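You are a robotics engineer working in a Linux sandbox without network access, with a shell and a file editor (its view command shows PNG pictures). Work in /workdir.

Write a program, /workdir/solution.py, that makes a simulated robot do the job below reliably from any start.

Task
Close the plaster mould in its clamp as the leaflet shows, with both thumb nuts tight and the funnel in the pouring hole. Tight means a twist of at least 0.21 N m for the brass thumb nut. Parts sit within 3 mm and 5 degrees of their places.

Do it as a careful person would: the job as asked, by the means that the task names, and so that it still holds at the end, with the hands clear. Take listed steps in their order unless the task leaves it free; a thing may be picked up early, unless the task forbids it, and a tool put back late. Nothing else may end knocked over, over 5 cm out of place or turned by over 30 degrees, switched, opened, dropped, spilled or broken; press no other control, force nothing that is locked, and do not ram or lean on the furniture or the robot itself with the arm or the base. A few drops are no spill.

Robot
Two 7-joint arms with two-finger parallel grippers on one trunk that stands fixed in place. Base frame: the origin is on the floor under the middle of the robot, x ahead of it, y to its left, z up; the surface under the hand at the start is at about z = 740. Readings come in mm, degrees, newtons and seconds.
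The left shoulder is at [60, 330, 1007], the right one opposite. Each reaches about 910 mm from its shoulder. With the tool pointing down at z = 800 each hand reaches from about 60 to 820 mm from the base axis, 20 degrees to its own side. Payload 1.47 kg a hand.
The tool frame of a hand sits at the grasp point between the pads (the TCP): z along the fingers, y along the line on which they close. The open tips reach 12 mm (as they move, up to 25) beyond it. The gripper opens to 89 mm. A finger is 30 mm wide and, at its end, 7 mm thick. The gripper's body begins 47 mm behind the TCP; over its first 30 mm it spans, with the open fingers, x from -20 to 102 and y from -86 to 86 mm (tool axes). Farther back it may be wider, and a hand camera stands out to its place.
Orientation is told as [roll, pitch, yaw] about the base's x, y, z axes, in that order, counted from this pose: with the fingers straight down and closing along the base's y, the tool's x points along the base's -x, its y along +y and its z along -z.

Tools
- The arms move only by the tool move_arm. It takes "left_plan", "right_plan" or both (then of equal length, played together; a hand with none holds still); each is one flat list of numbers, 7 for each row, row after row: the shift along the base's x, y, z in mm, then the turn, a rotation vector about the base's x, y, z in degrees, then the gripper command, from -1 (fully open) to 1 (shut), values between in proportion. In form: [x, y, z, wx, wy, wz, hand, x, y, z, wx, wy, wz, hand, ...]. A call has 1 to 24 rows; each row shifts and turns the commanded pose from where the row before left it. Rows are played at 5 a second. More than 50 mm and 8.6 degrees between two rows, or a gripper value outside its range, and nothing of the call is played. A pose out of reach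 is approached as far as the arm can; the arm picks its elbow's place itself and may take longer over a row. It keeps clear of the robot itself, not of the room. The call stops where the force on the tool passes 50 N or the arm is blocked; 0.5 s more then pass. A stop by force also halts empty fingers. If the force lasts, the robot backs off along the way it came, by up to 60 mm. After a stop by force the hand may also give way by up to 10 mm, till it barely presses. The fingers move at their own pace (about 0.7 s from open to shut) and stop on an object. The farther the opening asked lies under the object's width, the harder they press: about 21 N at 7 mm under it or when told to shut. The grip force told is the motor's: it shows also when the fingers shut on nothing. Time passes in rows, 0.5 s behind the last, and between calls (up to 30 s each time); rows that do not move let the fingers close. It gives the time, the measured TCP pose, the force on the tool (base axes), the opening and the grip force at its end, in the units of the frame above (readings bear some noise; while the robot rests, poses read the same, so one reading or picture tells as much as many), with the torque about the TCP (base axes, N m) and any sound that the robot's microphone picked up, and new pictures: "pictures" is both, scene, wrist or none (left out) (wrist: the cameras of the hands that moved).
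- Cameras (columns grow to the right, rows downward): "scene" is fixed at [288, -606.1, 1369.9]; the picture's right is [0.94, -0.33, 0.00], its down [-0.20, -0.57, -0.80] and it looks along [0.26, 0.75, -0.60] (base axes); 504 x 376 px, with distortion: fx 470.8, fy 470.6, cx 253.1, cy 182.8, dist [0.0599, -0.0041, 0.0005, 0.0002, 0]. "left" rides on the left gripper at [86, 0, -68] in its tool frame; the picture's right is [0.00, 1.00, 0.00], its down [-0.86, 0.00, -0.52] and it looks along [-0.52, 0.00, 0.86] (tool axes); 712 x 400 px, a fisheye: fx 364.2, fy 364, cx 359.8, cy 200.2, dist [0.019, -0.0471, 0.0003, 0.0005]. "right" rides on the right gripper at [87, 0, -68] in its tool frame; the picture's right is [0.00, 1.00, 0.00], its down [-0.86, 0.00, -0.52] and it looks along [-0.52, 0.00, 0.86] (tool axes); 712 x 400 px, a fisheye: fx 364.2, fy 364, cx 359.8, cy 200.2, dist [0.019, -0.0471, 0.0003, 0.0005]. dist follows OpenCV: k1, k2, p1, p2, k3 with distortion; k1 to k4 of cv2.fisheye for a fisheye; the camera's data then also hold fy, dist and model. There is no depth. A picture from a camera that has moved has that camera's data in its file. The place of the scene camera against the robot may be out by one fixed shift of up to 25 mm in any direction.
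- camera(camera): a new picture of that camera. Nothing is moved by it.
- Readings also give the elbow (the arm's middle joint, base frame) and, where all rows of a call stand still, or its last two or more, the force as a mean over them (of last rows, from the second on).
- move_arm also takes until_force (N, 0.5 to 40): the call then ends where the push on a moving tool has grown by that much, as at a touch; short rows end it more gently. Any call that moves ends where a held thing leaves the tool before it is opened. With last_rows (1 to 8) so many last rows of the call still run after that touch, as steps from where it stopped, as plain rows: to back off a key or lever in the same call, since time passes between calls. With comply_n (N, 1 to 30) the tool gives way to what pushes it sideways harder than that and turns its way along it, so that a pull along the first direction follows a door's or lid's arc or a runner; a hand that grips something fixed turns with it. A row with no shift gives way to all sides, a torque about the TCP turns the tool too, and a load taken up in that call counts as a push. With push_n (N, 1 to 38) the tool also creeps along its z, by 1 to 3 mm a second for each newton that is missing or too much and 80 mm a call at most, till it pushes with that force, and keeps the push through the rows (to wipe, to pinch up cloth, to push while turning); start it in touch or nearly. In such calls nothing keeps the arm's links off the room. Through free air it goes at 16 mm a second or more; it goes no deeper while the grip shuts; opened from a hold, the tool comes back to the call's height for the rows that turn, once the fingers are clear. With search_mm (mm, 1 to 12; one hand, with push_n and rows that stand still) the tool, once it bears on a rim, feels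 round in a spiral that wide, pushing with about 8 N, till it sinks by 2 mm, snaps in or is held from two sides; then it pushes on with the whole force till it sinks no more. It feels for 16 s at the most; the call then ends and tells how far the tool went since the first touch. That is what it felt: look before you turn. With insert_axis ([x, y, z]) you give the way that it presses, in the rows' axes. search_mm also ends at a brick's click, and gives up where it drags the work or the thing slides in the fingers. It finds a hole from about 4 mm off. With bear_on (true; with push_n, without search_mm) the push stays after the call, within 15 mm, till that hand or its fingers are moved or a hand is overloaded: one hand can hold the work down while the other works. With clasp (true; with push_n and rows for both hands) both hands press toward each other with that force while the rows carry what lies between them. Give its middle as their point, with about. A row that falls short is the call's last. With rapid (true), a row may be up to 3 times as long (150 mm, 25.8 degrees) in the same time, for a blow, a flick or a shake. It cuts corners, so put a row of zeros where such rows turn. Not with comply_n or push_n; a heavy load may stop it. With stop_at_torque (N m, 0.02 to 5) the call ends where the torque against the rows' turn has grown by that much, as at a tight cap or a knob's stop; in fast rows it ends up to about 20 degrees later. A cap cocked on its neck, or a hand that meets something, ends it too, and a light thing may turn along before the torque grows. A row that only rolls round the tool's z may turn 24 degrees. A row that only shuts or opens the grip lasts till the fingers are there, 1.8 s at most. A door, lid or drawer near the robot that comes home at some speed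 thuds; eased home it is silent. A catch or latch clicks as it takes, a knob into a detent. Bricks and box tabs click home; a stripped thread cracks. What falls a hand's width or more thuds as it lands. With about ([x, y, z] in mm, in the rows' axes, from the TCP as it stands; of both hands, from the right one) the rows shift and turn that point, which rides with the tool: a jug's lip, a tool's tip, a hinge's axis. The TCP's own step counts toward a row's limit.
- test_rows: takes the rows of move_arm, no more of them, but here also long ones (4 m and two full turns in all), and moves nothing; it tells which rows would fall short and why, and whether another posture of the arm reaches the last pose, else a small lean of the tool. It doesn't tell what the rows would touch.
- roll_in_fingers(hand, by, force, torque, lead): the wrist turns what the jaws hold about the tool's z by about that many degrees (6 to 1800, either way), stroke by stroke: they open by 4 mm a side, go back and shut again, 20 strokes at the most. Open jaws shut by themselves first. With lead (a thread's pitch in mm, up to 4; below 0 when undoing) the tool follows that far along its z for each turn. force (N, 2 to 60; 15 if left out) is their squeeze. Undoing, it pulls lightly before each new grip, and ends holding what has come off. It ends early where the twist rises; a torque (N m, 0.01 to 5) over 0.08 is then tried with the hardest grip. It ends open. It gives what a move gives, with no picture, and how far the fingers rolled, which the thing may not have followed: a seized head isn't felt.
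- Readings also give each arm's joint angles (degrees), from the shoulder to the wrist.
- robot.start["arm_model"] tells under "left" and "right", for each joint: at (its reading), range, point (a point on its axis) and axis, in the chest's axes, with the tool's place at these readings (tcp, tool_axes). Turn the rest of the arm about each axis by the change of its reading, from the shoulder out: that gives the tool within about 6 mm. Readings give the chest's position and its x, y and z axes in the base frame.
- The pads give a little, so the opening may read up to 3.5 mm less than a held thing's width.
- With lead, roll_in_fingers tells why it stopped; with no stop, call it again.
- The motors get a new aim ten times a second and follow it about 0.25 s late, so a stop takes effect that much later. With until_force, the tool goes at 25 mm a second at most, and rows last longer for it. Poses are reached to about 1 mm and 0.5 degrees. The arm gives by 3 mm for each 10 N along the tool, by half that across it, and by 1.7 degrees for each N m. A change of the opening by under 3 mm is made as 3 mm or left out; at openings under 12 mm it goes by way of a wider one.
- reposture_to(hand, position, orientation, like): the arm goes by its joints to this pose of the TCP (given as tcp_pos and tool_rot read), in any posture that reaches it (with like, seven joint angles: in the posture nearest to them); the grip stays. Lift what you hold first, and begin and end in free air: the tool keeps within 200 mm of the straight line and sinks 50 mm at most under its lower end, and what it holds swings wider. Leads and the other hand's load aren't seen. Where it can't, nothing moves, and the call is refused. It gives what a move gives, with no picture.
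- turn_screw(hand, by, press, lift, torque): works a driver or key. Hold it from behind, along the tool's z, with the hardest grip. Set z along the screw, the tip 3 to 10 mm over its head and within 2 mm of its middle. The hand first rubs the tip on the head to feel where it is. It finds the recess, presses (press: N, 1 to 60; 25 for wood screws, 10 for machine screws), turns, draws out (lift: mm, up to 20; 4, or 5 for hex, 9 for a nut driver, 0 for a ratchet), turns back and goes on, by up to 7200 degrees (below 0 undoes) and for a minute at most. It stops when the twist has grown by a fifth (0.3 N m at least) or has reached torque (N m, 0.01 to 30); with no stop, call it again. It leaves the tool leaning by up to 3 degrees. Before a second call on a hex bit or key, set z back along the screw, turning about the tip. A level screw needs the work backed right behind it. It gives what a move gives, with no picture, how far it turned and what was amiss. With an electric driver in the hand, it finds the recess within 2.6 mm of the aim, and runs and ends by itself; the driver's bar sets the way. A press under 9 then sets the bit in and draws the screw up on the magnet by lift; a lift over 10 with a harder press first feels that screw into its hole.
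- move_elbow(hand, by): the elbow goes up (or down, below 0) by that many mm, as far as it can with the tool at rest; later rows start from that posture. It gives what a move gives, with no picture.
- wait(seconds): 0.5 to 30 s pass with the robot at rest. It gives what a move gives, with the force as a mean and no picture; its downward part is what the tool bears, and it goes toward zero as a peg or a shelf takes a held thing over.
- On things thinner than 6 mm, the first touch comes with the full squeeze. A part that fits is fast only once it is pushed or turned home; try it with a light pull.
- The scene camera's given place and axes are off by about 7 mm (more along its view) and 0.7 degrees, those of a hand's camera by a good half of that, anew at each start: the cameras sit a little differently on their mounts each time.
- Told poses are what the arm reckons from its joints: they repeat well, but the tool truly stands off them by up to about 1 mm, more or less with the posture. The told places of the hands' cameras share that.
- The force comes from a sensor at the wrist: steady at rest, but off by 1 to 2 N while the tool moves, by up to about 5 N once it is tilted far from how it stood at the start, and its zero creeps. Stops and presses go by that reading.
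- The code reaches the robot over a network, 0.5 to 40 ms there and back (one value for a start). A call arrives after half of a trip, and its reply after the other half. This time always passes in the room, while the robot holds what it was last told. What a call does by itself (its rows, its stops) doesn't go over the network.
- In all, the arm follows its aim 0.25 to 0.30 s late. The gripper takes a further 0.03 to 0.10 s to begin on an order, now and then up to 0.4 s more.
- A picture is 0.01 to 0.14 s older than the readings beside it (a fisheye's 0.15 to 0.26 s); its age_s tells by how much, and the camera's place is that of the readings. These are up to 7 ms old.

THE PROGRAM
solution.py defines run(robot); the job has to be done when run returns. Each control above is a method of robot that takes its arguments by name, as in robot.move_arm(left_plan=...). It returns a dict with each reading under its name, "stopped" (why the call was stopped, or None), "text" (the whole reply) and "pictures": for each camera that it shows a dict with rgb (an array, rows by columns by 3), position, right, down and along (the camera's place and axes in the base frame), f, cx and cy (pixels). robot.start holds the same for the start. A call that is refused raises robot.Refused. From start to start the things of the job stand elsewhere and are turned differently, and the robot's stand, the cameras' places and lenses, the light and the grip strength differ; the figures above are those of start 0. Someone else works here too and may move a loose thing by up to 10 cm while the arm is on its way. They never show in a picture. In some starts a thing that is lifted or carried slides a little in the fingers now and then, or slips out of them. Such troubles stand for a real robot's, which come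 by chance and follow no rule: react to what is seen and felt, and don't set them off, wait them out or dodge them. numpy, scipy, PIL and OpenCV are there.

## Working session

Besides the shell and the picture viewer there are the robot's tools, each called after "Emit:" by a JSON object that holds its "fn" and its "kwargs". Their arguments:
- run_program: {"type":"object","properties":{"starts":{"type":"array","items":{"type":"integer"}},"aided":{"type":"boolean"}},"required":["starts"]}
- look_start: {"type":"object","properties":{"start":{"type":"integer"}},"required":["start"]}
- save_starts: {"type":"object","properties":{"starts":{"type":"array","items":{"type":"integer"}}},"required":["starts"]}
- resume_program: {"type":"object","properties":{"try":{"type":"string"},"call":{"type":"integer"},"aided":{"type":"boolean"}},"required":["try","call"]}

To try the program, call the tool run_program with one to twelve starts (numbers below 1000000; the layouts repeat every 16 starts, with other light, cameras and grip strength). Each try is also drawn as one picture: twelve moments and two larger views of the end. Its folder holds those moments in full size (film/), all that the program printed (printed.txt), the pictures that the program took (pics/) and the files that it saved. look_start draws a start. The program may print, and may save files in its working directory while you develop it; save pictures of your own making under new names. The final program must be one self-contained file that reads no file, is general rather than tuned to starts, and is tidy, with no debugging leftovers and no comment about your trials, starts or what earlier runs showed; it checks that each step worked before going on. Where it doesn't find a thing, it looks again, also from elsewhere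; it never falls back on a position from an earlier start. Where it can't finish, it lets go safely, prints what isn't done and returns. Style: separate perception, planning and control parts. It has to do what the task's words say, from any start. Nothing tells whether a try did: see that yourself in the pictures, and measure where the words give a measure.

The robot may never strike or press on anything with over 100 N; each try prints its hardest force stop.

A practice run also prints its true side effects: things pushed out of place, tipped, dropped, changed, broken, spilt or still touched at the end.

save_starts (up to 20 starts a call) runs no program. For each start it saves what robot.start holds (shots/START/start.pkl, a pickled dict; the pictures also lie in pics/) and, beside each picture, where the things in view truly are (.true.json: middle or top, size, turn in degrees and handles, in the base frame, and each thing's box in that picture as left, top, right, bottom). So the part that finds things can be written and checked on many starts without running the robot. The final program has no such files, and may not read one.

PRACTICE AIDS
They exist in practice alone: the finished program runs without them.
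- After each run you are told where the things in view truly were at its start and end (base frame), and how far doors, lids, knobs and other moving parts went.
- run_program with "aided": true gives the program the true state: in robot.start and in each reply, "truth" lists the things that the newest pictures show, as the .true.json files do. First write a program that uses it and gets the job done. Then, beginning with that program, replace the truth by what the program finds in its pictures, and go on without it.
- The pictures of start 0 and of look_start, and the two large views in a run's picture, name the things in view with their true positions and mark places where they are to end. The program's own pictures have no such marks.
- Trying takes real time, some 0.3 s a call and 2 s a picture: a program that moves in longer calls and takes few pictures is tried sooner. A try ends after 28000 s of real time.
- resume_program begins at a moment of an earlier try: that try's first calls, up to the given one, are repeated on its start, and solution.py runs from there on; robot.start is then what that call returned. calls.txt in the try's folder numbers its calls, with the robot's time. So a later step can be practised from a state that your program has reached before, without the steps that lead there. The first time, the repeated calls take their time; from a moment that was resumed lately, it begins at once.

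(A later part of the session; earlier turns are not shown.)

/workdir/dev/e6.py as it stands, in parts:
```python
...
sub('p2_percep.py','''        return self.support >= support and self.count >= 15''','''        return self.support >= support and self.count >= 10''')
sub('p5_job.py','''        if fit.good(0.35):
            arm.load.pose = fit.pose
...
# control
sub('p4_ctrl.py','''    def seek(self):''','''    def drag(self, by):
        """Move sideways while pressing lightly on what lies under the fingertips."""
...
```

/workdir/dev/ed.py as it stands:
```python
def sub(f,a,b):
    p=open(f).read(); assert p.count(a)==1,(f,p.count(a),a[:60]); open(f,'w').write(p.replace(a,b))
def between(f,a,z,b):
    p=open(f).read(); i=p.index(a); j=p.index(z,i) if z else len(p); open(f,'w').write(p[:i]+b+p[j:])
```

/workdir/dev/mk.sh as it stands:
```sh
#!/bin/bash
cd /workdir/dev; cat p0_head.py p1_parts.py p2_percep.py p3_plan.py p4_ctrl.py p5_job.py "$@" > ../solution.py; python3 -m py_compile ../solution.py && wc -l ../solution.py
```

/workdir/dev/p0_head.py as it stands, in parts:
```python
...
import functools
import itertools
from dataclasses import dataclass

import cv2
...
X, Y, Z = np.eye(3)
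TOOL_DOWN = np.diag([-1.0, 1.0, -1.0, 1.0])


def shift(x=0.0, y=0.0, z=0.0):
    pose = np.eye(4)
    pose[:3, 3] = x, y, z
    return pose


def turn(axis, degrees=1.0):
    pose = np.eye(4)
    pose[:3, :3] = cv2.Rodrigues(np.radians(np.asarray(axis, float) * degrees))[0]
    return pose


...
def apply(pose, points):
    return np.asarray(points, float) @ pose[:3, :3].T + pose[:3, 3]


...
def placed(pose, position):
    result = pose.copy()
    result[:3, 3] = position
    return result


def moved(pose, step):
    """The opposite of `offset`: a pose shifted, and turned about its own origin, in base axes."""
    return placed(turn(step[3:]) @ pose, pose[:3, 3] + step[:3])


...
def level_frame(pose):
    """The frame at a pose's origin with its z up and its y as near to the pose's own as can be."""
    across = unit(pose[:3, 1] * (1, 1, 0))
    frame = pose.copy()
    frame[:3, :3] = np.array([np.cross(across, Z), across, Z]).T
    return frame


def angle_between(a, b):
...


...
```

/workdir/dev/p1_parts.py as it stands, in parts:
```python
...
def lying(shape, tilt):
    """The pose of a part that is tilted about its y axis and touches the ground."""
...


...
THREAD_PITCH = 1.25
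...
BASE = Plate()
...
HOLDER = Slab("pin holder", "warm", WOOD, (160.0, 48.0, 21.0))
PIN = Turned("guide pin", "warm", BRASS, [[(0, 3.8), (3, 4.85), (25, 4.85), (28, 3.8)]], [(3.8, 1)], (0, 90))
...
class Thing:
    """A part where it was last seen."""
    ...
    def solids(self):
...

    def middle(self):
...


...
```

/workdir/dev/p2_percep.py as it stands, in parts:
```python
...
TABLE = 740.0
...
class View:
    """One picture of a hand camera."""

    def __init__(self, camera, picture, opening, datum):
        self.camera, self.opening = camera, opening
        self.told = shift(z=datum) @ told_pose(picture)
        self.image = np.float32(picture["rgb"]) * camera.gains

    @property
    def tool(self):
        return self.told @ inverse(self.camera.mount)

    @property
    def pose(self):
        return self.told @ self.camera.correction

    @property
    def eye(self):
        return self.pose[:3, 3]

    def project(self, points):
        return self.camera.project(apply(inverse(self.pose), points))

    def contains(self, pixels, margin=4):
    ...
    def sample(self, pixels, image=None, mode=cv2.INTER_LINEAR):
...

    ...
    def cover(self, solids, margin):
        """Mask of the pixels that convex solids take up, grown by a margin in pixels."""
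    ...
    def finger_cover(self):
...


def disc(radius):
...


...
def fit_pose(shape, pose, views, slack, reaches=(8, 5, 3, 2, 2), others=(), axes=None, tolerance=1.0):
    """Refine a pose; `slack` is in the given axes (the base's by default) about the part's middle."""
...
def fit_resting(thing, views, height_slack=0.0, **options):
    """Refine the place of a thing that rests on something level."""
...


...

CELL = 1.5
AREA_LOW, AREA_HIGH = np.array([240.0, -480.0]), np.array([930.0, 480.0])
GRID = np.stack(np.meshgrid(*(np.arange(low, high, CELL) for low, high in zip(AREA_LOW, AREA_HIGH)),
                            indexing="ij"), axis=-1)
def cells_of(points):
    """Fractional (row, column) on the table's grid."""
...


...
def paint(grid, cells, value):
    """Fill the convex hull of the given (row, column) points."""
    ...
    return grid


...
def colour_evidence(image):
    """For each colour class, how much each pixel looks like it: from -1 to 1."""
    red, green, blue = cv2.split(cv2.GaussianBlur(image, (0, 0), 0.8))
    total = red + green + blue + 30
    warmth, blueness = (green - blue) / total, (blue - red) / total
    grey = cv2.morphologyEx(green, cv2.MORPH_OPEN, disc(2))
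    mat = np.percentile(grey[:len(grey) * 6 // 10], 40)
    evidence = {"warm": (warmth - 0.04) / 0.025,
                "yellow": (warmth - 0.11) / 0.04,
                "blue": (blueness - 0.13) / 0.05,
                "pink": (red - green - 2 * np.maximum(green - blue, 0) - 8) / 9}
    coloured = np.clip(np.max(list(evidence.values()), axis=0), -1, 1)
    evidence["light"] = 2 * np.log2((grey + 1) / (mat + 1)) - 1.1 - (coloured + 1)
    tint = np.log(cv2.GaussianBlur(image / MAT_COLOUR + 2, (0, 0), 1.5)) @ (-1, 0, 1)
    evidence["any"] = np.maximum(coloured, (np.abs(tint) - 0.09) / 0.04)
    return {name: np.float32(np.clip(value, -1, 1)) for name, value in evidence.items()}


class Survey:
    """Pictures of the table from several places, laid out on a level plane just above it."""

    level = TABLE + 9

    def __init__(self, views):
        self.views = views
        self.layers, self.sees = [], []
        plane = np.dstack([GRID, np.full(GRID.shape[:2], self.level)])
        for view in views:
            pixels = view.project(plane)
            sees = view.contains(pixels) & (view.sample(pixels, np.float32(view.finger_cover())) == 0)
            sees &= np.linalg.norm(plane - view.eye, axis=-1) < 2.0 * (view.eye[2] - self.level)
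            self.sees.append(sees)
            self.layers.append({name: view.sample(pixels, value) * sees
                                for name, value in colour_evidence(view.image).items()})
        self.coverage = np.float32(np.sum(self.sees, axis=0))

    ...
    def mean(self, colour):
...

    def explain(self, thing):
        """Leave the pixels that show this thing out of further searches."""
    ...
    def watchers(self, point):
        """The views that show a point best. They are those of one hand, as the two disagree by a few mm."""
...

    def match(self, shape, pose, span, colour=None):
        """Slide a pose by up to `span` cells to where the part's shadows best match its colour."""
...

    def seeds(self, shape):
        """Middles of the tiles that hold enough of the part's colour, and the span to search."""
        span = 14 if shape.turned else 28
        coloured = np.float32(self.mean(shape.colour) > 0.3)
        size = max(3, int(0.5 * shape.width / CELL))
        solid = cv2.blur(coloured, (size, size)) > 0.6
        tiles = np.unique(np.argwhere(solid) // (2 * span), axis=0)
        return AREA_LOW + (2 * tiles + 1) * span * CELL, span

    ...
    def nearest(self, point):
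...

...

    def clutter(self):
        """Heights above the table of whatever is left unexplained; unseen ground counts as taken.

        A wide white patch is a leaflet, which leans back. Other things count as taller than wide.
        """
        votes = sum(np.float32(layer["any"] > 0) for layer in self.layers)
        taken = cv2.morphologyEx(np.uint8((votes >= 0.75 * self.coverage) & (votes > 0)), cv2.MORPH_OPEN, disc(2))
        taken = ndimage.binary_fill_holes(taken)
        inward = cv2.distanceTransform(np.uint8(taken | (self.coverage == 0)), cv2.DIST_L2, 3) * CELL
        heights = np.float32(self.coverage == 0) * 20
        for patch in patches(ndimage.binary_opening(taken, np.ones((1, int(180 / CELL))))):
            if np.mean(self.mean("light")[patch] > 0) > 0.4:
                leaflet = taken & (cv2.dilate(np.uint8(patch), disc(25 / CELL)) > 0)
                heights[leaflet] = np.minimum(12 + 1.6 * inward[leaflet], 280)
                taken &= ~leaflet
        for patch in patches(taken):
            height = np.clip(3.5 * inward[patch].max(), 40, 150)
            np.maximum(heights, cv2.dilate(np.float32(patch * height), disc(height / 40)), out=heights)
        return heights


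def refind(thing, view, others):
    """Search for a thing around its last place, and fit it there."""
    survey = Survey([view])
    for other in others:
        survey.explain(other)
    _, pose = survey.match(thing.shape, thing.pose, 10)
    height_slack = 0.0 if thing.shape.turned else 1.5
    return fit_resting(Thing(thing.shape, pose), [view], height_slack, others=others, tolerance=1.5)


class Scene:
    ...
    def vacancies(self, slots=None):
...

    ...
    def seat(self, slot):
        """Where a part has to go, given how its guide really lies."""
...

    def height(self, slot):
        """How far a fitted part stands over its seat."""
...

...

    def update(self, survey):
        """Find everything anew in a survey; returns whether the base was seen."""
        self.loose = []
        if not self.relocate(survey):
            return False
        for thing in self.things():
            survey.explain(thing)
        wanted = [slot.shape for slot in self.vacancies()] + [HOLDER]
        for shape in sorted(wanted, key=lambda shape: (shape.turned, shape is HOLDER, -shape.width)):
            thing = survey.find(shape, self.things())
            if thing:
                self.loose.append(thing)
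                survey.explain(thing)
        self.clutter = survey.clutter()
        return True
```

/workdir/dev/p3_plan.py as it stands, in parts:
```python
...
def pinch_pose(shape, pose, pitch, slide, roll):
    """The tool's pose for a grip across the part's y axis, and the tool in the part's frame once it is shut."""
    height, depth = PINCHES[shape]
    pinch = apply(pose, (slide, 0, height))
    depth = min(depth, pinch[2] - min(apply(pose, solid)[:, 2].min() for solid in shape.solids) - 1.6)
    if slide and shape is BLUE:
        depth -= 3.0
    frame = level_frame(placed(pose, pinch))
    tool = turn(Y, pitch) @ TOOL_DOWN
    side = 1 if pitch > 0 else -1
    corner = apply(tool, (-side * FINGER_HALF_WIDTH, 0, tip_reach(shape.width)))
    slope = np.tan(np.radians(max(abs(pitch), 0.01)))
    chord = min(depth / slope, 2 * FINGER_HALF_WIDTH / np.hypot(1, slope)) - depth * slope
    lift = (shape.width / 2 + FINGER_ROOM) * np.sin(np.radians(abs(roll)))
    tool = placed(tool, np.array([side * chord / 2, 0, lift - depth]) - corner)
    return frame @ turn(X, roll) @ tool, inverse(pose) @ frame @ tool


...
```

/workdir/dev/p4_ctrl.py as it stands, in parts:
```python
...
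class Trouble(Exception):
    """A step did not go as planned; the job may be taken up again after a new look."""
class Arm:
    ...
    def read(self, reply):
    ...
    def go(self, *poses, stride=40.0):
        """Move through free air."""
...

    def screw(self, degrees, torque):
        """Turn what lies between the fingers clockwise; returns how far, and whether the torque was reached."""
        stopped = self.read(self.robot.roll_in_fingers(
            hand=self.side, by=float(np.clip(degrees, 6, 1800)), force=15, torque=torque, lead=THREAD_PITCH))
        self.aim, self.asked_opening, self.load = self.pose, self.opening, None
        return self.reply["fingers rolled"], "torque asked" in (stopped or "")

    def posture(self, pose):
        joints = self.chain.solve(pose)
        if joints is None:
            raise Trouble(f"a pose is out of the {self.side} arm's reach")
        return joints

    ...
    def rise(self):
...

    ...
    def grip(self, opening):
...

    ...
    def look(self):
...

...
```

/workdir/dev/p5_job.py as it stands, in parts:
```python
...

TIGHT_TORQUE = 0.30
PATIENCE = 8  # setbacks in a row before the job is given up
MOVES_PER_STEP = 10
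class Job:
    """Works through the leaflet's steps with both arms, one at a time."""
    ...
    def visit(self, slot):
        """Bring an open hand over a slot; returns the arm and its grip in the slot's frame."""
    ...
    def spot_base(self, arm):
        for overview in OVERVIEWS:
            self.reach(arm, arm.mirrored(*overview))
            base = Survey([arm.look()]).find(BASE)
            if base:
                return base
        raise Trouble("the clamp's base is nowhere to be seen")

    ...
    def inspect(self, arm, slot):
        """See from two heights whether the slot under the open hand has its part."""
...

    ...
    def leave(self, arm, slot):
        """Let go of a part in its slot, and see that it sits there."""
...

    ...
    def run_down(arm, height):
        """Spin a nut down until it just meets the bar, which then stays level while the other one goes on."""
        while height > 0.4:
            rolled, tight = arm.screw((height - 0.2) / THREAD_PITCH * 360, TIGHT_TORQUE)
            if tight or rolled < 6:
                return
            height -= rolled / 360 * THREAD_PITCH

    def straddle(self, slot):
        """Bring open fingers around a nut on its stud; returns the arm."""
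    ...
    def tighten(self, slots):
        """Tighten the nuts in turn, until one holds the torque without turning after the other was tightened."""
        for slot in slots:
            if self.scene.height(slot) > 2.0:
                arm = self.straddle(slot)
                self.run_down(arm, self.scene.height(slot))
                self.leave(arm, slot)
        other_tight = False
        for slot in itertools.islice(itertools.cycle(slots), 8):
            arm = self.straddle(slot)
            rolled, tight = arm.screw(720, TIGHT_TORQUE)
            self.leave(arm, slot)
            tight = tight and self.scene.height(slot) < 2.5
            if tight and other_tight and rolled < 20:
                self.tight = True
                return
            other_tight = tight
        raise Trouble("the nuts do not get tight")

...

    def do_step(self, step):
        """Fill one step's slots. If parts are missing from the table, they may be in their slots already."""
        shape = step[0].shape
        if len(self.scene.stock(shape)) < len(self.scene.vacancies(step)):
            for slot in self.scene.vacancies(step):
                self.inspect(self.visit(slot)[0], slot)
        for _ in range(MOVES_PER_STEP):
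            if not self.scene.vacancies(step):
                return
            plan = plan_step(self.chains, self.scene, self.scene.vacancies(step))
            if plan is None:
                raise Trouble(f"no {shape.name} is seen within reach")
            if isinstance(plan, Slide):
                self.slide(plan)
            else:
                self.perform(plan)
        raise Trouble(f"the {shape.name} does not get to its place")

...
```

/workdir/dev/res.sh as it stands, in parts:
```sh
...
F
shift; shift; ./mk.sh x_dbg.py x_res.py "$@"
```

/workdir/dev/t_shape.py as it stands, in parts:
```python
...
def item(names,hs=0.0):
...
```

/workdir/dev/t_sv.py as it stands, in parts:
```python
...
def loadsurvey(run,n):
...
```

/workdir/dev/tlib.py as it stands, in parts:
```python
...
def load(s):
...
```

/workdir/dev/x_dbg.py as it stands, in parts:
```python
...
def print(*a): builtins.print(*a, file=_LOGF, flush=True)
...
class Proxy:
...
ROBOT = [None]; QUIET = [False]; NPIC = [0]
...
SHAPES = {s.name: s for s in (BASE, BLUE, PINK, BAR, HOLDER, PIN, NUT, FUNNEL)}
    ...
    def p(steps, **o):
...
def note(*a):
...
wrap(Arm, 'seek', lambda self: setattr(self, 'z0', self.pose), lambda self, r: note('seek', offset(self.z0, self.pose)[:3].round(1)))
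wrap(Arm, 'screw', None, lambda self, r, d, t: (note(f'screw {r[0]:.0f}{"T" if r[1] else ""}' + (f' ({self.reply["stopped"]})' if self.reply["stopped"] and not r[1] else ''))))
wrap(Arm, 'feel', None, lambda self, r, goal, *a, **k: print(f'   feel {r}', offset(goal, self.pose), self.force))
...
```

```bash
cd /workdir/dev; cat > e7.py <<'E'
from ed import *
sub('p0_head.py','import itertools\n','import itertools\nimport re\n')
between('p4_ctrl.py','''    def screw(self''','''    def posture''','''    def screw(self, degrees, torque):
        """Turn what lies between the fingers clockwise; returns how far, and the twist that stopped it, if any."""
        stopped = self.read(self.robot.roll_in_fingers(
            hand=self.side, by=float(np.clip(degrees, 6, 1800)), force=15, torque=torque, lead=THREAD_PITCH)) or ""
        self.aim, self.asked_opening, self.load = self.pose, self.opening, None
        slipping = re.search(r"about ([\\d.]+) N m", stopped)
        twist = torque if "torque asked" in stopped else float(slipping[1]) if slipping else 0.0
        return self.reply["fingers rolled"], twist

''')
sub('p5_job.py','''TIGHT_TORQUE = 0.30
''','''TIGHT_TORQUE, LEAST_TORQUE = 0.30, 0.24  # N m; a weak grip slips before the first is reached
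''')
sub('p5_job.py','''            rolled, tight = arm.screw((height - 0.2) / THREAD_PITCH * 360, TIGHT_TORQUE)
            if tight or rolled < 6:''','''            rolled, twist = arm.screw((height - 0.2) / THREAD_PITCH * 360, TIGHT_TORQUE)
            if twist or rolled < 6:''')
sub('p5_job.py','until one holds the torque without turning after the other was tightened.','until each has held the torque twice running while down on the bar.')
between('p5_job.py','''        other_tight = False
''','''        raise Trouble("the nuts do not get tight")''','''        streak = 0
        for slot in itertools.islice(itertools.cycle(slots), 10):
            arm = self.straddle(slot)
            _, twist = arm.screw(720, TIGHT_TORQUE)
            self.leave(arm, slot)
            streak = streak + 1 if twist >= LEAST_TORQUE and self.scene.height(slot) < 2.5 else 0
            if streak == 2 * len(slots):
                self.tight = True
                return
''')
sub('p5_job.py','PATIENCE = 8','PATIENCE = 12')
sub('x_dbg.py','''(note(f'screw {r[0]:.0f}{"T" if r[1] else ""}' + (f' ({self.reply["stopped"]})' if self.reply["stopped"] and not r[1] else '')))''','''(note(f'scr{r[0]:.0f}' + (f'/{r[1]}' if r[1] else '') + (f' ({self.reply["stopped"]})' if self.reply["stopped"] and not r[1] else '')))''')
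E
python3 e7.py; cat > t_col.py <<'E'
__name__='x'
exec(open('t_sv.py').read())
import glob,os,collections
acc=collections.defaultdict(list)
for r in sorted(glob.glob('../runs/02[35]_start*'))[::2]:
    run=os.path.basename(r)
    sc,sv=loadsurvey(run,109); st=pickle.load(open(r+'/state109.pkl','rb'))
    things=[Thing(SHAPES[n],p) for n,p in st['loose']]+[Thing(BASE,st['base'])]
    for t in things:
        vals=[]
        for v in sv.nearest(t.middle()):
            m=cv2.erode(np.uint8(v.cover(t.solids()[:1],0)),disc(1))>0
            m&=~v.finger_cover()
            vals.append(cv2.GaussianBlur(v.image,(0,0),0.8)[m])
        c=np.vstack(vals); R,G,B=c.T; tot=R+G+B+30
        acc[t.shape.name].append([np.percentile(f,[20,50,80]) for f in ((G-B)/tot,(R-G)/tot,((G-B)-1.3*(R-G))/tot)])
for k,v in acc.items():
    v=np.array(v); print(k.ljust(11),' | '.join(f'{v[:,i,0].min():.2f} {v[:,i,1].min():.2f}..{v[:,i,1].max():.2f} {v[:,i,2].max():.2f}' for i in range(3)))
E
python3 t_col.py
```

```text
blue half   -0.10 -0.09..-0.08 -0.06 | -0.14 -0.13..-0.12 -0.11 | 0.06 0.07..0.08 0.09
pink half   -0.02 -0.02..-0.01 -0.00 | 0.03 0.04..0.12 0.13 | -0.18 -0.17..-0.07 -0.04
clamp bar   0.09 0.10..0.11 0.11 | 0.07 0.08..0.10 0.11 | -0.03 -0.02..-0.01 0.00
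pin holder  0.08 0.09..0.10 0.11 | 0.04 0.05..0.06 0.07 | 0.02 0.02..0.03 0.03
funnel      0.19 0.25..0.28 0.31 | 0.07 0.10..0.13 0.15 | 0.05 0.10..0.12 0.14
thumb nut   0.08 0.09..0.18 0.19 | -0.01 0.02..0.08 0.08 | 0.05 0.06..0.11 0.13
guide pin   0.07 0.13..0.18 0.19 | 0.03 0.05..0.08 0.11 | 0.03 0.05..0.08 0.09
clamp base  0.00 0.00..0.01 0.01 | -0.01 -0.00..0.00 0.00 | 0.00 0.00..0.01 0.01
```

```bash
cd /workdir/dev; cat > e8.py <<'E'
from ed import *
f='p2_percep.py'
sub(f,'''    evidence["light"] = 2 *''','''    evidence["brass"] = np.minimum(evidence["warm"], (warmth - 1.3 * (red - green) / total - 0.03) / 0.015)
    evidence["light"] = 2 *''')
sub(f,'''    @property
    def eye(self):
        return self.pose[:3, 3]
''','''    @property
    def eye(self):
        return self.pose[:3, 3]

    @functools.cached_property
    def evidence(self):
        return colour_evidence(self.image)
''')
between(f,'''class Survey:''','''        self.layers, self.sees''','''class Survey:
    """Pictures of the table from several places, laid out on a level plane just above it."""

    def __init__(self, views, level=TABLE + 9):
        self.views, self.level = views, level
''')
sub(f,'''            self.layers.append({name: view.sample(pixels, value) * sees
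                                for name, value in colour_evidence(view.image).items()})''','''            self.layers.append({name: view.sample(pixels, value) * sees for name, value in view.evidence.items()})''')
between(f,'''    def seeds(self, shape):''','''    def clutter(self):''','''    def seeds(self, shape, colour):
        """Middles of the tiles that hold enough of the colour, and the span to search."""
        span = 14 if shape.turned else 28
        coloured = np.float32(self.mean(colour) > 0.3)
        size = max(3, int(0.5 * shape.width / CELL))
        solid = cv2.blur(coloured, (size, size)) > 0.6
        tiles = np.unique(np.argwhere(solid) // (2 * span), axis=0)
        return AREA_LOW + (2 * tiles + 1) * span * CELL, span

    def candidates(self, shape, rest, colour):
        """Likely poses of a part that lies at the height and tilt of `rest`, each with a score, the best first."""
        upright = shape.turned and abs(rest[2, 2]) > 0.99
        symmetric = abs(rest[2, 2]) > 0.99 or (shape is PIN and abs(rest[2, 2]) < 0.01)
        yaws = [0] if upright else np.arange(0, 180 if symmetric else 360, 15 if shape.turned else 10)
        rest = shift(*-apply(rest, shape.height / 2 * Z)[:2]) @ rest
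        seeds, span = self.seeds(shape, colour)
        found = [max((self.match(shape, shift(*seed) @ turn(Z, yaw) @ rest, span, colour) for yaw in yaws), key=first)
                 for seed in seeds]
        return sorted((item for item in found if item[0] > 0.3), key=first, reverse=True)

    def nearest(self, point):
        return [self.views[k] for k in self.watchers(point)]

    def confirm(self, shape, pose, others, colour=None, askew=False):
        """Fit a candidate's edges in the nearest views; returns a rating from 0 to 1 and the pose."""
        thing = Thing(shape, pose)
        views = self.nearest(thing.middle())
        options = dict(reaches=(4, 3, 2) if shape.turned else (14, 10, 6, 4, 3), others=others, tolerance=1.8)
        if askew:
            options["reaches"] = (6, 4, 3, 2, 2) if shape.turned else (18, 14, 10, 8, 6, 4, 3)
            fit = fit_pose(shape, pose, views, (10, 10, 6, 12, 12, 12), **options)
        else:
            fit = fit_resting(thing, views, **options)
        return np.sqrt(fit.support * max(self.match(shape, fit.pose, 0, colour)[0], 0)), fit.pose

    def find(self, shape, others=()):
        """The rating and pose of the best instance of a part on the table, among the pixels not yet explained."""
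        best = 0.0, None
        for tilt in shape.tilts:
            for _, pose in self.candidates(shape, shift(z=TABLE) @ lying(shape, tilt), shape.colour)[:4]:
                best = max(best, self.confirm(shape, pose, others), key=first)
            if best[0] > 0.9:
                break
        return best

''')
sub(f,'''def refind(thing, view, others):''','''def find_askew(views, shape, others):
    """Like `Survey.find`, for a part that has fallen onto or against something: at any height and tilt."""
    colour = "brass" if shape.turned else shape.colour
    candidates = []
    for level in TABLE + np.arange(10, 95, 10):
        survey = Survey(views, level)
        for other in others:
            if other.shape.turned or other.shape is HOLDER or (other.shape.colour == colour and not shape.turned):
                survey.explain(other)
        for tilt in range(0, 91 if shape is PIN else 181, 30) if shape.turned else (0, 20):
            rest = shift(z=level) @ turn(Y, tilt) @ shift(z=-shape.height / 2)
            if apply(rest, np.vstack(shape.solids))[:, 2].min() > TABLE - 6:
                candidates += [(*found, survey) for found in survey.candidates(shape, rest, colour)[:2]]
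        candidates = sorted(candidates, key=first, reverse=True)[:12]
    rating, pose = max((survey.confirm(shape, pose, others, colour, askew=True) for _, pose, survey in candidates),
                       key=first, default=(0.0, None))
    if pose is not None and shape.turned:
        pose = pose @ turn(Z, np.degrees(np.arctan2(pose[2, 1], pose[2, 0])))
    return rating, pose


def refind(thing, view, others):''')
sub(f,'''    survey = Survey([view])
    for other in others:
        survey.explain(other)
    _, pose = survey.match(thing.shape, thing.pose, 10)
''','''    survey = Survey([view], thing.middle()[2])
    for other in others:
        if other.shape.colour == thing.shape.colour or other.shape.turned:
            survey.explain(other)
    _, pose = survey.match(thing.shape, thing.pose, 10)
''')
sub(f,'''    def update(self, survey):
        """Find everything anew in a survey; returns whether the base was seen."""
        self.loose = []
''','''    def update(self, survey):
        """Find everything anew in a survey; returns whether the base was seen."""
        self.loose = []
        due = [slot.shape for slot in self.vacancies()[:1]] if self.mishaps else []
''')
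between(f,'''            thing = survey.find(shape, self.things())''','''        self.clutter = survey.clutter()''','''            rating, pose = survey.find(shape, self.things())
            if shape in due and rating < 0.85:
                askew = find_askew(survey.views, shape, self.things())
                rating, pose = askew if askew[0] > rating + 0.1 else (rating, pose)
            if rating > LEAST_RATING:
                self.loose.append(Thing(shape, pose))
                survey.explain(self.loose[-1])
''')
sub(f,'''CELL = 1.5
''','''CELL = 1.5
LEAST_RATING = 0.52
''')
sub('p0_head.py','''def shift(x=0.0''','''def first(items):
    return items[0]


def shift(x=0.0''')
sub('p5_job.py','''            base = Survey([arm.look()]).find(BASE)
            if base:
                return base''','''            rating, pose = Survey([arm.look()]).find(BASE)
            if rating > LEAST_RATING:
                return Thing(BASE, pose)''')
sub('p3_plan.py','''    frame = level_frame(placed(pose, pinch))
''','''    frame = level_frame(placed(pose, pinch)) if shape.turned else placed(pose, pinch)
''')
between('p5_job.py','''    def do_step(self, step):''','''        for _ in range(MOVES_PER_STEP):''','''    def check_slots(self, step):
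        """Parts that are missing from the table, or lie right over their slots, may be in them already."""
        scene = self.scene
        for slot in scene.vacancies(step):
            loose, stock = scene.loose, scene.stock(slot.shape)
            there = [thing for thing in stock if np.linalg.norm(thing.middle()[:2] - scene.seat(slot)[:2, 3]) < 4]
            if there or len(stock) < len(scene.vacancies(step)):
                scene.loose = [thing for thing in loose if thing not in there]
                if not self.inspect(self.visit(slot)[0], slot):
                    scene.loose = loose

    def do_step(self, step):
        """Fill one step's slots."""
        shape = step[0].shape
        self.check_slots(step)
''')
E
python3 e8.py; grep -n 'first' p*.py | grep -v 'key=first'; cat > x_drop.py <<'E'


RNG = np.random.default_rng(); DROPPED = set(); DROP_ONLY = None
_carry = Job.carry
def carry(self, arm, goal):
    _carry(self, arm, goal)
    shape = arm.load.shape; key = (shape.name, len(self.scene.fitted))
    if goal[2, 3] > TABLE + 8 and np.linalg.norm((goal - self.scene.base.pose)[:2, 3]) < 70 and key not in DROPPED and (DROP_ONLY is None or shape in DROP_ONLY):
        DROPPED.add(key)
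        d = RNG.uniform(0, 50) * turn(Z, RNG.uniform(0, 360))[:3, 0]
        try: arm.go(moved(arm.aim, np.r_[d, 0, 0, RNG.uniform(-12, 12)]))
        except Trouble: pass
        arm.grip(shape.width + 20); arm.load = None; arm.rest(); arm.rise()
        r = ROBOT[0].camera(camera=arm.side)
        key = {'blue half': 'blue', 'pink half': 'pink'}.get(shape.name, shape.name)
        for t in r.get('truth', []):
            if key in t['name']: print('   TRUTH', t['name'], t['centre'], 'yaw', t['yaw'], 'tilt', t['tilt'], t['foot_top_z'])
        raise Trouble('DROP')
Job.carry = carry
_find_askew = find_askew
def find_askew(views, shape, others):
    t = time.process_time(); r = _find_askew(views, shape, others)
    note(f'askew {r[0]:.2f}' + ('' if r[1] is None else f' z{Thing(shape, r[1]).middle()[2] - TABLE:.0f} t{angle_between(r[1][:3, 2], Z):.0f}'))
    return r
E
./mk.sh x_dbg.py x_drop.py; cat > t_as.py <<'E'
__name__='x'
exec(open('t_sv.py').read())
sc,sv=loadsurvey('025_start117',109); t=time.time(); sc.update(sv); print(len(sc.loose),time.time()-t)
for th in sc.loose:
    if th.shape is HOLDER: continue
    t=time.time(); r,p=find_askew(sv.views,th.shape,[o for o in sc.things() if o is not th]); dt=time.time()-t
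    r2,p2=find_askew(sv.views,th.shape,sc.things()) if th.shape.turned else (0,None)
    print(th.shape.name,th.middle().round(1),'%.2f'%r,Thing(th.shape,p).middle().round(1),p[2,:3],'%.0fs'%dt,'| false %.2f'%r2,p2 is not None and p2[:3,3])
E
python3 t_as.py
```

```text
p0_head.py:26:def first(items):
p0_head.py:43:    """The pose for a shift (first three numbers) and a rotation vector (last three)."""
p1_parts.py:124:NUT_START = 7.2  # how high over its seat a nut rests on the first turn of the thread
p2_percep.py:86:            first, second = (np.array(low) - eye) / rays, (np.array(high) - eye) / rays
p2_percep.py:87:            enter, leave = np.minimum(first, second).max(axis=1), np.maximum(first, second).min(axis=1)
p2_percep.py:368:        """Likely poses of a part that lies at the height and tilt of `rest`, each with a score, the best first."""
p3_plan.py:82:        first, last = (offset(self.forward(q)[0], pose)[3:] for q, pose in ((joints, start), (goal_joints, goal)))
p3_plan.py:85:            pose = turn(first + share * (last - first)) @ self.forward(joints + share * (goal_joints - joints))[0]
p3_plan.py:258:        """Ways to take the thing, each with its least cost, the cheapest first."""
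p3_plan.py:333:        """Shifts that bring the thing into free room or nearer to the arms, the best first."""
p4_ctrl.py:45:        for first in range(0, len(steps), 24):
p4_ctrl.py:46:            rows = steps[first:first + 24]
p5_job.py:10:TIGHT_TORQUE, LEAST_TORQUE = 0.30, 0.24  # N m; a weak grip slips before the first is reached
1983 ../solution.py
9 11.1852126121521
blue half [392.7  80.5 749. ] 0.91 [392.9  80.4 748.7] [ 0.01 -0.02  1.  ] 14s | false 0.00 False
pink half [ 549.8 -239.9  749. ] 0.92 [ 549.8 -239.9  749. ] [ 0.01 -0.01  1.  ] 18s | false 0.00 False
clamp bar [ 769.2 -291.   745. ] 0.85 [ 769.7 -291.7  744. ] [-0. -0.  1.] 44s | false 0.00 False
funnel [530.  219.5 754.6] 0.93 [529.8 219.3 754.9] [ 0.89 -0.    0.45] 38s | false 0.42 [ 836.55 -102.98  763.13]
thumb nut [759.5  46.3 747.5] 0.94 [759.3  46.5 748. ] [ 0.03 -0.    1.  ] 34s | false 0.73 [ 851.98 -106.78  788.22]
thumb nut [672.5 228.8 747.5] 0.73 [ 854.6 -101.6  783.5] [ 0.77 -0.   -0.63] 33s | false 0.73 [ 851.98 -106.78  788.22]
guide pin [770.5 -70.2 754. ] 0.93 [770.3 -70.4 755.4] [ 0.07 -0.    1.  ] 20s | false 0.77 [932.73 138.11 774.01]
guide pin [605.8 108.9 754. ] 0.89 [605.9 108.8 756.2] [ 0.06 -0.    1.  ] 22s | false 0.77 [932.73 138.11 774.01]
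```

```bash
cd /workdir/dev; cat > e9.py <<'E'
from ed import *
f='p2_percep.py'
sub('p0_head.py','''def first(items):
    return items[0]


''','')
sub('p0_head.py','import itertools\n','import itertools\nimport operator\n')
sub('p0_head.py','''TOOL_DOWN = np.diag([-1.0, 1.0, -1.0, 1.0])
''','''TOOL_DOWN = np.diag([-1.0, 1.0, -1.0, 1.0])
FIRST = operator.itemgetter(0)
''')
import re
for g in ('p2_percep.py','p3_plan.py'):
    p=open(g).read().replace('key=first','key=FIRST'); p=re.sub(r'key=lambda (\w+): \1\[0\]','key=FIRST',p); open(g,'w').write(p)
sub(f,'''    def __init__(self, views, level=TABLE + 9):
        self.views, self.level = views, level
''','''    def __init__(self, views, level=TABLE + 9, area=True):
        self.views, self.level, self.area = views, level, area
''')
sub(f,'tiles = np.unique(np.argwhere(solid) //','tiles = np.unique(np.argwhere(solid & self.area) //')
sub(f,'''    candidates = []
    for level in TABLE + np.arange(10, 95, 10):
        survey = Survey(views, level)
''','''    supports = np.zeros(GRID.shape[:2], np.uint8)
    for other in others:
        paint(supports, cells_of(np.vstack(other.solids())), 1)
    area = cv2.dilate(supports, disc(20 / CELL)) > 0
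    candidates = []
    for level in TABLE + np.arange(10, 95, 10):
        survey = Survey(views, level, area)
''')
sub(f,'''"""Pictures of the table from several places, laid out on a level plane just above it."""''','''"""Pictures of the table from several places, laid out on a level plane; parts are sought within `area`."""''')
E
python3 e9.py; ./mk.sh x_dbg.py x_drop.py; python3 t_as.py
```

```text
1985 ../solution.py
9 11.886401414871216Traceback (most recent call last):
  File "/workdir/dev/t_as.py", line 8, in <module>
    print(th.shape.name,th.middle().round(1),'%.2f'%r,Thing(th.shape,p).middle().round(1),p[2,:3],'%.0fs'%dt,'| false %.2f'%r2,p2 is not None and p2[:3,3])
                                                      ~~~~~~~~~~~~~~~~~~~~~~~~^^
  File "all", line 294, in middle
  File "all", line 53, in apply
TypeError: 'NoneType' object is not subscriptable
```

Emit:
{"fn": "run_program", "kwargs": {"starts": [129,130,132,134], "aided": true}}

```text
start 129: the program ran to its end; ended at 1336 s after 876 calls; force stops 0; side effects: none; picture: runs/031_start129/film.png
truly, at the start (base frame, mm): mould clamp base middle [464.0, 42.0, 774.0], turned -166.0 degrees; blue mould half middle [521.0, 185.0, 749.0], turned 162.0 degrees; pink mould half middle [610.0, -118.0, 749.0], turned 92.0 degrees; clamp bar middle [716.0, -19.0, 745.0], turned -75.0 degrees; brass guide pin middle [672.0, 297.0, 754.0], turned 110.0 degrees; brass guide pin middle [749.0, 95.0, 754.0], turned -152.0 degrees; small yellow funnel middle [598.0, 327.0, 760.0], turned -126.0 degrees; brass thumb nut middle [642.0, 79.0, 747.0], turned 77.0 degrees; brass thumb nut middle [595.0, -274.0, 747.0], turned 12.0 degrees; pin holder middle [635.0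, 205.0, 750.0], turned -90.0 degrees; short upright panel middle [532.0, -465.0, 778.0], turned -90.0 degrees; short upright panel middle [574.0, -465.0, 778.0], turned -90.0 degrees
truly, at the end (base frame, mm): mould clamp base middle [464.0, 42.0, 774.0], turned -166.0 degrees; blue mould half middle [465.0, 41.0, 761.0], turned 14.0 degrees; pink mould half middle [610.0, -118.0, 749.0], turned 92.0 degrees; clamp bar middle [716.0, -19.0, 745.0], turned -75.0 degrees; brass guide pin middle [433.0, 33.0, 772.0], turned 79.0 degrees; brass guide pin middle [402.0, 41.0, 757.0], turned -140.0 degrees; small yellow funnel middle [598.0, 327.0, 760.0], turned -126.0 degrees; brass thumb nut middle [642.0, 79.0, 747.0], turned 77.0 degrees; brass thumb nut middle [595.0, -274.0, 747.0], turned 12.0 degrees; short upright panel middle [532.0, -465.0, 778.0], turned -90.0 degrees; short upright panel middle [574.0, -465.0, 778.0], turned -90.0 degrees; short upright panel middle [616.0, -465.0, 778.0], turned -90.0 degrees; panel holder middle [595.0, -465.0, 748.0], turned -90.0 degrees; long back panel middle [658.0, -465.0, 778.0], turned -90.0 degrees; pin holder middle [635.0, 205.0, 750.0], turned -90.0 degrees
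survey True missing [] | blue:l | !! DROP | askew 0.90 z26 t1 | survey True missing [] | blue:l | pin:l c5 t10/10 | !! DROP | askew 0.68 z14 t70 | survey True missing [] | pin:l c6 6s | !! no guide pin is seen within reach | askew 0.70 z13 t65 | survey True missing [] | !! no guide pin is seen within reach | askew 0.71 z19 t72 | survey True missing [] | pin:l SLIDE [-60.   0.   0.] t0 5s | !! the guide pin is not where it was | askew 0.69 z17 t45 | survey True missing [] | !! no guide pin is seen within reach | askew 0.70 z13 t65 | survey True missing [] | !! no guide pin is seen within reach | askew 0.68 z9 t32 | survey True missing [] | !! no guide pin is seen within reach | askew 0.71 z14 t70 | survey True missing [] | !! no guide pin is seen within reach | askew 0.68 z20 t72 | survey True missing [] | pin:l SLIDE [-60.   0.   0.] t0 5s | !! the guide pin is not where it was | askew 0.69 z80 t36 | survey True missing [] | pin:l c6 t30/6 | !! the guide pin is not where it was | askew 0.74 z10 t93 | survey True missing [] | !! no guide pin is seen within reach | askew 0.67 z7 t3 | survey True missing [] | !! no guide pin is seen within reach | askew 0.68 z13 t59 | survey True missing [] | !! no guide pin is seen within reach | askew 0.72 z9 t92 | survey True missing [] | !! no guide pin is seen within reach

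start 130: the program ran to its end; ended at 3043 s after 1857 calls; force stops 0; side effects: none; picture: runs/031_start130/film.png
truly, at the start (base frame, mm): mould clamp base middle [458.0, -53.0, 774.0], turned 1.0 degrees; blue mould half middle [458.0, 108.0, 749.0], turned -71.0 degrees; pink mould half middle [489.0, -223.0, 749.0], turned 26.0 degrees; clamp bar middle [706.0, -336.0, 745.0], turned -73.0 degrees; brass guide pin middle [718.0, 174.0, 754.0], turned -20.0 degrees; brass guide pin middle [511.0, -130.0, 754.0], turned -113.0 degrees; small yellow funnel middle [603.0, -4.0, 760.0], turned -109.0 degrees; brass thumb nut middle [735.0, 86.0, 747.0], turned -89.0 degrees; brass thumb nut middle [597.0, -107.0, 747.0], turned -152.0 degrees; pin holder middle [635.0, 155.0, 750.0], turned -90.0 degrees
truly, at the end (base frame, mm): mould clamp base middle [458.0, -53.0, 774.0], turned 1.0 degrees; blue mould half middle [458.0, -53.0, 761.0], turned 1.0 degrees; pink mould half middle [458.0, -52.0, 779.0], turned 2.0 degrees; clamp bar middle [459.0, -52.0, 793.0], turned -179.0 degrees; small yellow funnel middle [459.0, -51.0, 803.0], turned 73.0 degrees; brass thumb nut middle [394.0, -54.0, 805.0], turned 62.0 degrees; brass thumb nut middle [522.0, -52.0, 805.0], turned -140.0 degrees; short upright panel middle [532.0, -515.0, 778.0], turned -90.0 degrees; short upright panel middle [574.0, -515.0, 778.0], turned -90.0 degrees; short upright panel middle [616.0, -515.0, 778.0], turned -90.0 degrees; panel holder middle [595.0, -515.0, 748.0], turned -90.0 degrees
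P | askew 0.81 z45 t1 | survey True missing [] | pin:r | pin:l | !! DROP | askew 0.86 z45 t3 | survey True missing [] | pin:r | pink:r | !! DROP | askew 0.85 z24 t38 | survey True missing [] | pink:r c5 t34/0 | slid [-1.1  0.   1.1 -0.  -1.1  0.2] s0.74 | seek [ 4.  -1.7 -3.8] | !! the pink half does not go into its place | survey True missing [] | pink:r c2 | !! the pink half is not between the fingers | askew 0.00 | survey True missing [] | pink:l c20 t30/30 | bar:r c2 | !! the right arm was stopped in row 21 (right hand): the held thing left the tool; the commanded pose is now the measured one | askew 0.87 z13 t12 | survey True missing [] | bar:r c2 t12/0 | !! DROP | askew 0.87 z66 t11 | survey True missing [] | bar:r c2 t11/0 | nut:r | !! DROP | askew 0.71 z71 t53 | survey True missing [] | nut:l c18 t10/10 STAGE[528.  48.] up1.0 14s | nut:r | scr1060 | scr900 | nut:r c23 t45/8 STAGE[528.  48.] up1.0 | !! the right arm was stopped in row 1 (right hand): the held thing left the tool; the commanded pose is now the measured one | askew 0.90 z17 t132 | survey True missing [] | nut:r SLIDE [ 0. 40.  0.] t0 12s | !! the thumb nut is not where it was | survey True missing [] | nut:l c34 STAGE[456.  48.] up0.0 16s | nut:l c34 t56/34 STAGE[528.  48.] up1.0 | nut:r | !! DROP | askew 0.78 z28 t150 | survey True missing [] | nut:l SLIDE [ 0. 40.  0.] t30 11s | !! the thumb nut is not where it was | askew 0.77 z22 t109 | survey True missing [] | nut:r SLIDE [ 0. 60.  0.] t30 13s | !! the thumb nut is not where it was | askew 0.91 z23 t159 | survey True missing [] | nut:r SLIDE [ 0. 60.  0.] t30 15s | !! the thumb nut is not where it was | askew 0.79 z22 t109 | survey True missing [] | nut:r SLIDE [ 0. 60.  0.] t0 16s | !! the thumb nut is not where it was | askew 0.94 z17 t121 |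 survey True missing [] | nut:l c45 t30/1 STAGE[456.  48.] up0.0 13s | nut:l c34 t56/34 STAGE[528.  48.] up1.0 | slid [ 3.5  0.   5.1  0.   0.  -0. ] s0.47 | nut:r | !! the thumb nut is not seen between the fingers | survey True missing [] | nut:l c51 t56/34 STAGE[408. 168.] up0.0 17s | nut:l c35 t56/34 STAGE[528.  48.] up1.0 | nut:r | scr1140 | scr876 | scr189/0.3 | scr227/0.3 | scr10/0.3 | scr1/0.3 | funnel:r | !! DROP | survey True missing [] | funnel:r SLIDE [ -0. -40.   0.] t0 8s | !! the funnel is not where it was | survey True missing [] | funnel:r SLIDE [-20. -35.   0.] t0 8s | !! the funnel is not where it was | survey True missing [] | funnel:r c9 t10/52 | seek [ -5.    1.3 -14.9]

start 132: the program ran to its end; ended at 1271 s after 880 calls; force stops 0; side effects: none; picture: runs/031_start132/film.png
truly, at the start (base frame, mm): mould clamp base middle [525.0, -67.0, 774.0], turned -102.0 degrees; blue mould half middle [729.0, 88.0, 749.0], turned -109.0 degrees; pink mould half middle [588.0, -245.0, 749.0], turned 57.0 degrees; clamp bar middle [699.0, -205.0, 745.0], turned -69.0 degrees; brass guide pin middle [722.0, 245.0, 754.0], turned 170.0 degrees; brass guide pin middle [700.0, 281.0, 754.0], turned 12.0 degrees; small yellow funnel middle [415.0, 105.0, 760.0], turned 86.0 degrees; brass thumb nut middle [507.0, 218.0, 747.0], turned 18.0 degrees; brass thumb nut middle [653.0, -68.0, 747.0], turned 52.0 degrees; pin holder middle [635.0, 155.0, 750.0], turned -90.0 degrees; fresh square cast middle [810.0, 350.0, 746.0], turned 178.0 degrees; short upright panel middle [532.0, -515.0, 778.0], turned -90.0 degrees; short upright panel middle [574.0, -515.0, 778.0], turned -90.0 degrees; short upright panel middle [616.0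, -515.0, 778.0], turned -90.0 degrees; long back panel middle [658.0, -515.0, 778.0], turned -90.0 degrees; panel holder middle [595.0, -515.0, 748.0], turned -90.0 degrees
truly, at the end (base frame, mm): mould clamp base middle [525.0, -67.0, 774.0], turned -102.0 degrees; blue mould half middle [525.0, -67.0, 761.0], turned -102.0 degrees; pink mould half middle [588.0, -245.0, 749.0], turned 57.0 degrees; clamp bar middle [699.0, -205.0, 745.0], turned -69.0 degrees; brass guide pin middle [488.0, -126.0, 766.0], turned 171.0 degrees; brass guide pin middle [532.0, -35.0, 772.0], turned -60.0 degrees; small yellow funnel middle [415.0, 105.0, 760.0], turned 86.0 degrees; brass thumb nut middle [507.0, 218.0, 747.0], turned 18.0 degrees; brass thumb nut middle [653.0, -68.0, 747.0], turned 52.0 degrees; short upright panel middle [532.0, -515.0, 778.0], turned -90.0 degrees; short upright panel middle [574.0, -515.0, 778.0], turned -90.0 degrees; short upright panel middle [616.0, -515.0, 778.0], turned -90.0 degrees; panel holder middle [595.0, -515.0, 748.0], turned -90.0 degrees
survey True missing [] | blue:l c4 | !! DROP | askew 0.87 z26 t1 | survey True missing [] | blue:r t1/0 | pin:l | !! DROP | askew 0.81 z17 t81 | survey True missing [] | pin:l 7s | pin:l c29 t30/51 STAGE[528.  72.] up1.0 | slid [ 1.3 -0.  -1.  -0.  -0.  -0. ] s0.00 | pin:r | !! DROP | askew 0.72 z27 t2 | survey True missing [] | !! no guide pin is seen within reach | askew 0.70 z27 t3 | survey True missing [] | !! no guide pin is seen within reach | askew 0.66 z26 t5 | survey True missing [] | !! no guide pin is seen within reach | askew 0.74 z26 t4 | survey True missing [] | !! no guide pin is seen within reach | askew 0.67 z27 t4 | survey True missing [] | !! no guide pin is seen within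 reach | askew 0.65 z26 t6 | survey True missing [] | !! no guide pin is seen within reach | askew 0.72 z26 t3 | survey True missing [] | !! no guide pin is seen within reach | askew 0.70 z27 t5 | survey True missing [] | !! no guide pin is seen within reach | askew 0.65 z26 t5 | survey True missing [] | !! no guide pin is seen within reach | askew 0.72 z26 t4 | survey True missing [] | !! no guide pin is seen within reach | askew 0.68 z27 t4 | survey True missing [] | !! no guide pin is seen within reach | askew 0.64 z26 t5 | survey True missing [] | !! no guide pin is seen within reach

start 134: the program did not end by itself; ended at 202 s after 174 calls; force stops 0; side effects: none; picture: runs/031_start134/film.png
truly, at the start (base frame, mm): mould clamp base middle [562.0, 17.0, 774.0], turned -114.0 degrees; blue mould half middle [397.0, 142.0, 749.0], turned -61.0 degrees; pink mould half middle [425.0, -247.0, 749.0], turned 160.0 degrees; clamp bar middle [679.0, -226.0, 745.0], turned -6.0 degrees; brass guide pin middle [459.0, 230.0, 754.0], turned 162.0 degrees; brass guide pin middle [714.0, 98.0, 754.0], turned 62.0 degrees; small yellow funnel middle [557.0, 245.0, 760.0], turned 69.0 degrees; brass thumb nut middle [686.0, -64.0, 747.0], turned -146.0 degrees; brass thumb nut middle [386.0, 26.0, 747.0], turned 52.0 degrees; short upright panel middle [616.0, -415.0, 778.0], turned -90.0 degrees; short upright panel middle [574.0, -415.0, 778.0], turned -90.0 degrees; long back panel middle [658.0, -415.0, 778.0], turned -90.0 degrees; short upright panel middle [532.0, -415.0, 778.0], turned -90.0 degrees; panel holder middle [595.0, -415.0, 748.0], turned -90.0 degrees; sealed casting stone tub middle [900.0, -295.0, 813.0],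 turned -98.0 degrees; sealed green wash middle [695.0, -568.0, 779.0], turned -109.0 degrees
truly, at the end (base frame, mm): mould clamp base middle [562.0, 17.0, 774.0], turned -114.0 degrees; blue mould half middle [563.0, 17.0, 764.0], turned -112.0 degrees; pink mould half middle [425.0, -247.0, 749.0], turned 160.0 degrees; clamp bar middle [679.0, -226.0, 745.0], turned -6.0 degrees; brass guide pin middle [459.0, 230.0, 754.0], turned 162.0 degrees; brass guide pin middle [714.0, 98.0, 754.0], turned 62.0 degrees; small yellow funnel middle [557.0, 245.0, 760.0], turned 69.0 degrees; brass thumb nut middle [686.0, -64.0, 747.0], turned -146.0 degrees; brass thumb nut middle [386.0, 26.0, 747.0], turned 52.0 degrees; long back panel middle [658.0, -415.0, 778.0], turned -90.0 degrees; short upright panel middle [616.0, -415.0, 778.0], turned -90.0 degrees; short upright panel middle [574.0, -415.0, 778.0], turned -90.0 degrees; panel holder middle [595.0, -415.0, 748.0], turned -90.0 degrees; short upright panel middle [532.0, -415.0, 778.0], turned -90.0 degrees; sealed casting stone tub middle [900.0, -295.0, 813.0], turned -98.0 degrees; sealed green wash middle [695.0, -568.0, 779.0], turned -109.0 degrees
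```

```bash
cd /workdir/dev; cat ../runs/031_start134/printed.txt | tail -5; tail -3 ../runs/031_start134/log.txt; for s in 129 130 132; do grep -h 'TRUTH\|askew' ../runs/031_start$s/log.txt | head -40 | cut -c1-110 | awk '/askew/{if(n++>2)next} /TRUTH/{n=0} {print}'; echo; done; ls ../runs/031_start132/state* | tr '\n' ' ' | sed 's/[^ ]*state//g'; ls ../runs/031_start129/state* | tr '\n' ' ' | sed 's/[^ ]*state//g'; free -m
```

```text
Setback: DROP.
   [174] f006_base rest d=[ 0.21  0.04 -0.48  0.    0.    0.11] s=0.76 n=785
[174] askew 0.94 z24 t6
   TRUTH blue mould half [446.0, 50.0, 766.0] yaw -165.0 tilt 0 [757.0, 775.0]
[176] askew 0.90 z26 t1
   TRUTH brass guide pin [405.0, 41.0, 757.0] yaw -150.0 tilt 90 [752.0, 762.0]
[276] askew 0.68 z14 t70
[356] askew 0.70 z13 t65
[400] askew 0.71 z19 t72

   TRUTH blue mould half [456.0, -53.0, 766.0] yaw 12.0 tilt 0 [757.0, 775.0]
[175] askew 0.92 z27 t0
   TRUTH brass guide pin [718.0, 174.0, 754.0] yaw -20.0 tilt 0 [740.0, 768.0]
   TRUTH brass guide pin [482.0, -70.0, 784.0] yaw -147.0 tilt 0 [770.0, 798.0]
[285] askew 0.81 z45 t1
   TRUTH brass guide pin [488.0, -36.0, 784.0] yaw 11.0 tilt 0 [770.0, 798.0]
   TRUTH brass guide pin [426.0, -54.0, 772.0] yaw 178.0 tilt 0 [758.0, 786.0]
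[383] askew 0.86 z45 t3
   TRUTH pink mould half [484.0, -2.0, 764.0] yaw -178.0 tilt 38 [740.0, 787.0]
[481] askew 0.85 z24 t38
[618] askew 0.00
[715] askew 0.87 z13 t12
   TRUTH clamp bar [480.0, -63.0, 806.0] yaw 2.0 tilt 11 [785.0, 826.0]
[782] askew 0.87 z66 t11
   TRUTH brass thumb nut [735.0, 86.0, 747.0] yaw -89.0 tilt 0 [740.0, 755.0]
   TRUTH brass thumb nut [522.0, -42.0, 810.0] yaw -163.0 tilt 52 [790.0, 830.0]
[879] askew 0.71 z71 t53
[995] askew 0.90 z17 t132
   TRUTH brass thumb nut [394.0, -54.0, 806.0] yaw -92.0 tilt 0 [799.0, 814.0]
   TRUTH brass thumb nut [538.0, -12.0, 759.0] yaw 111.0 tilt 0 [752.0, 767.0]
[1168] askew 0.78 z28 t150
[1219] askew 0.77 z22 t109
[1270] askew 0.91 z23 t159
   TRUTH small yellow funnel [425.0, -126.0, 754.0] yaw -113.0 tilt 62 [721.0, 787.0]

   TRUTH blue mould half [540.0, -65.0, 766.0] yaw -97.0 tilt 0 [757.0, 775.0]
[175] askew 0.87 z26 t1
   TRUTH brass guide pin [486.0, -18.0, 757.0] yaw 76.0 tilt 91 [751.0, 763.0]
   TRUTH brass guide pin [700.0, 281.0, 754.0] yaw 12.0 tilt 0 [740.0, 768.0]
[272] askew 0.81 z17 t81
   TRUTH brass guide pin [488.0, -126.0, 766.0] yaw 171.0 tilt 0 [752.0, 780.0]
   TRUTH brass guide pin [532.0, -35.0, 772.0] yaw -60.0 tilt 0 [758.0, 786.0]
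[394] askew 0.72 z27 t2
[438] askew 0.70 z27 t3
[482] askew 0.66 z26 t5

109.pkl 175.pkl 206.pkl 272.pkl 305.pkl 327.pkl 394.pkl 438.pkl 482.pkl 526.pkl 570.pkl 614.pkl 658.pkl 702.pkl 746.pkl 790.pkl 834.pkl 878.pkl 109.pkl 176.pkl 210.pkl 276.pkl 311.pkl 356.pkl 400.pkl 457.pkl 501.pkl 545.pkl 589.pkl 633.pkl 692.pkl 742.pkl 786.pkl 830.pkl 874.pkl                total        used        free      shared  buff/cache   available
Mem:            3984         365        2877          13         975        3619
Swap:              0           0           0
```

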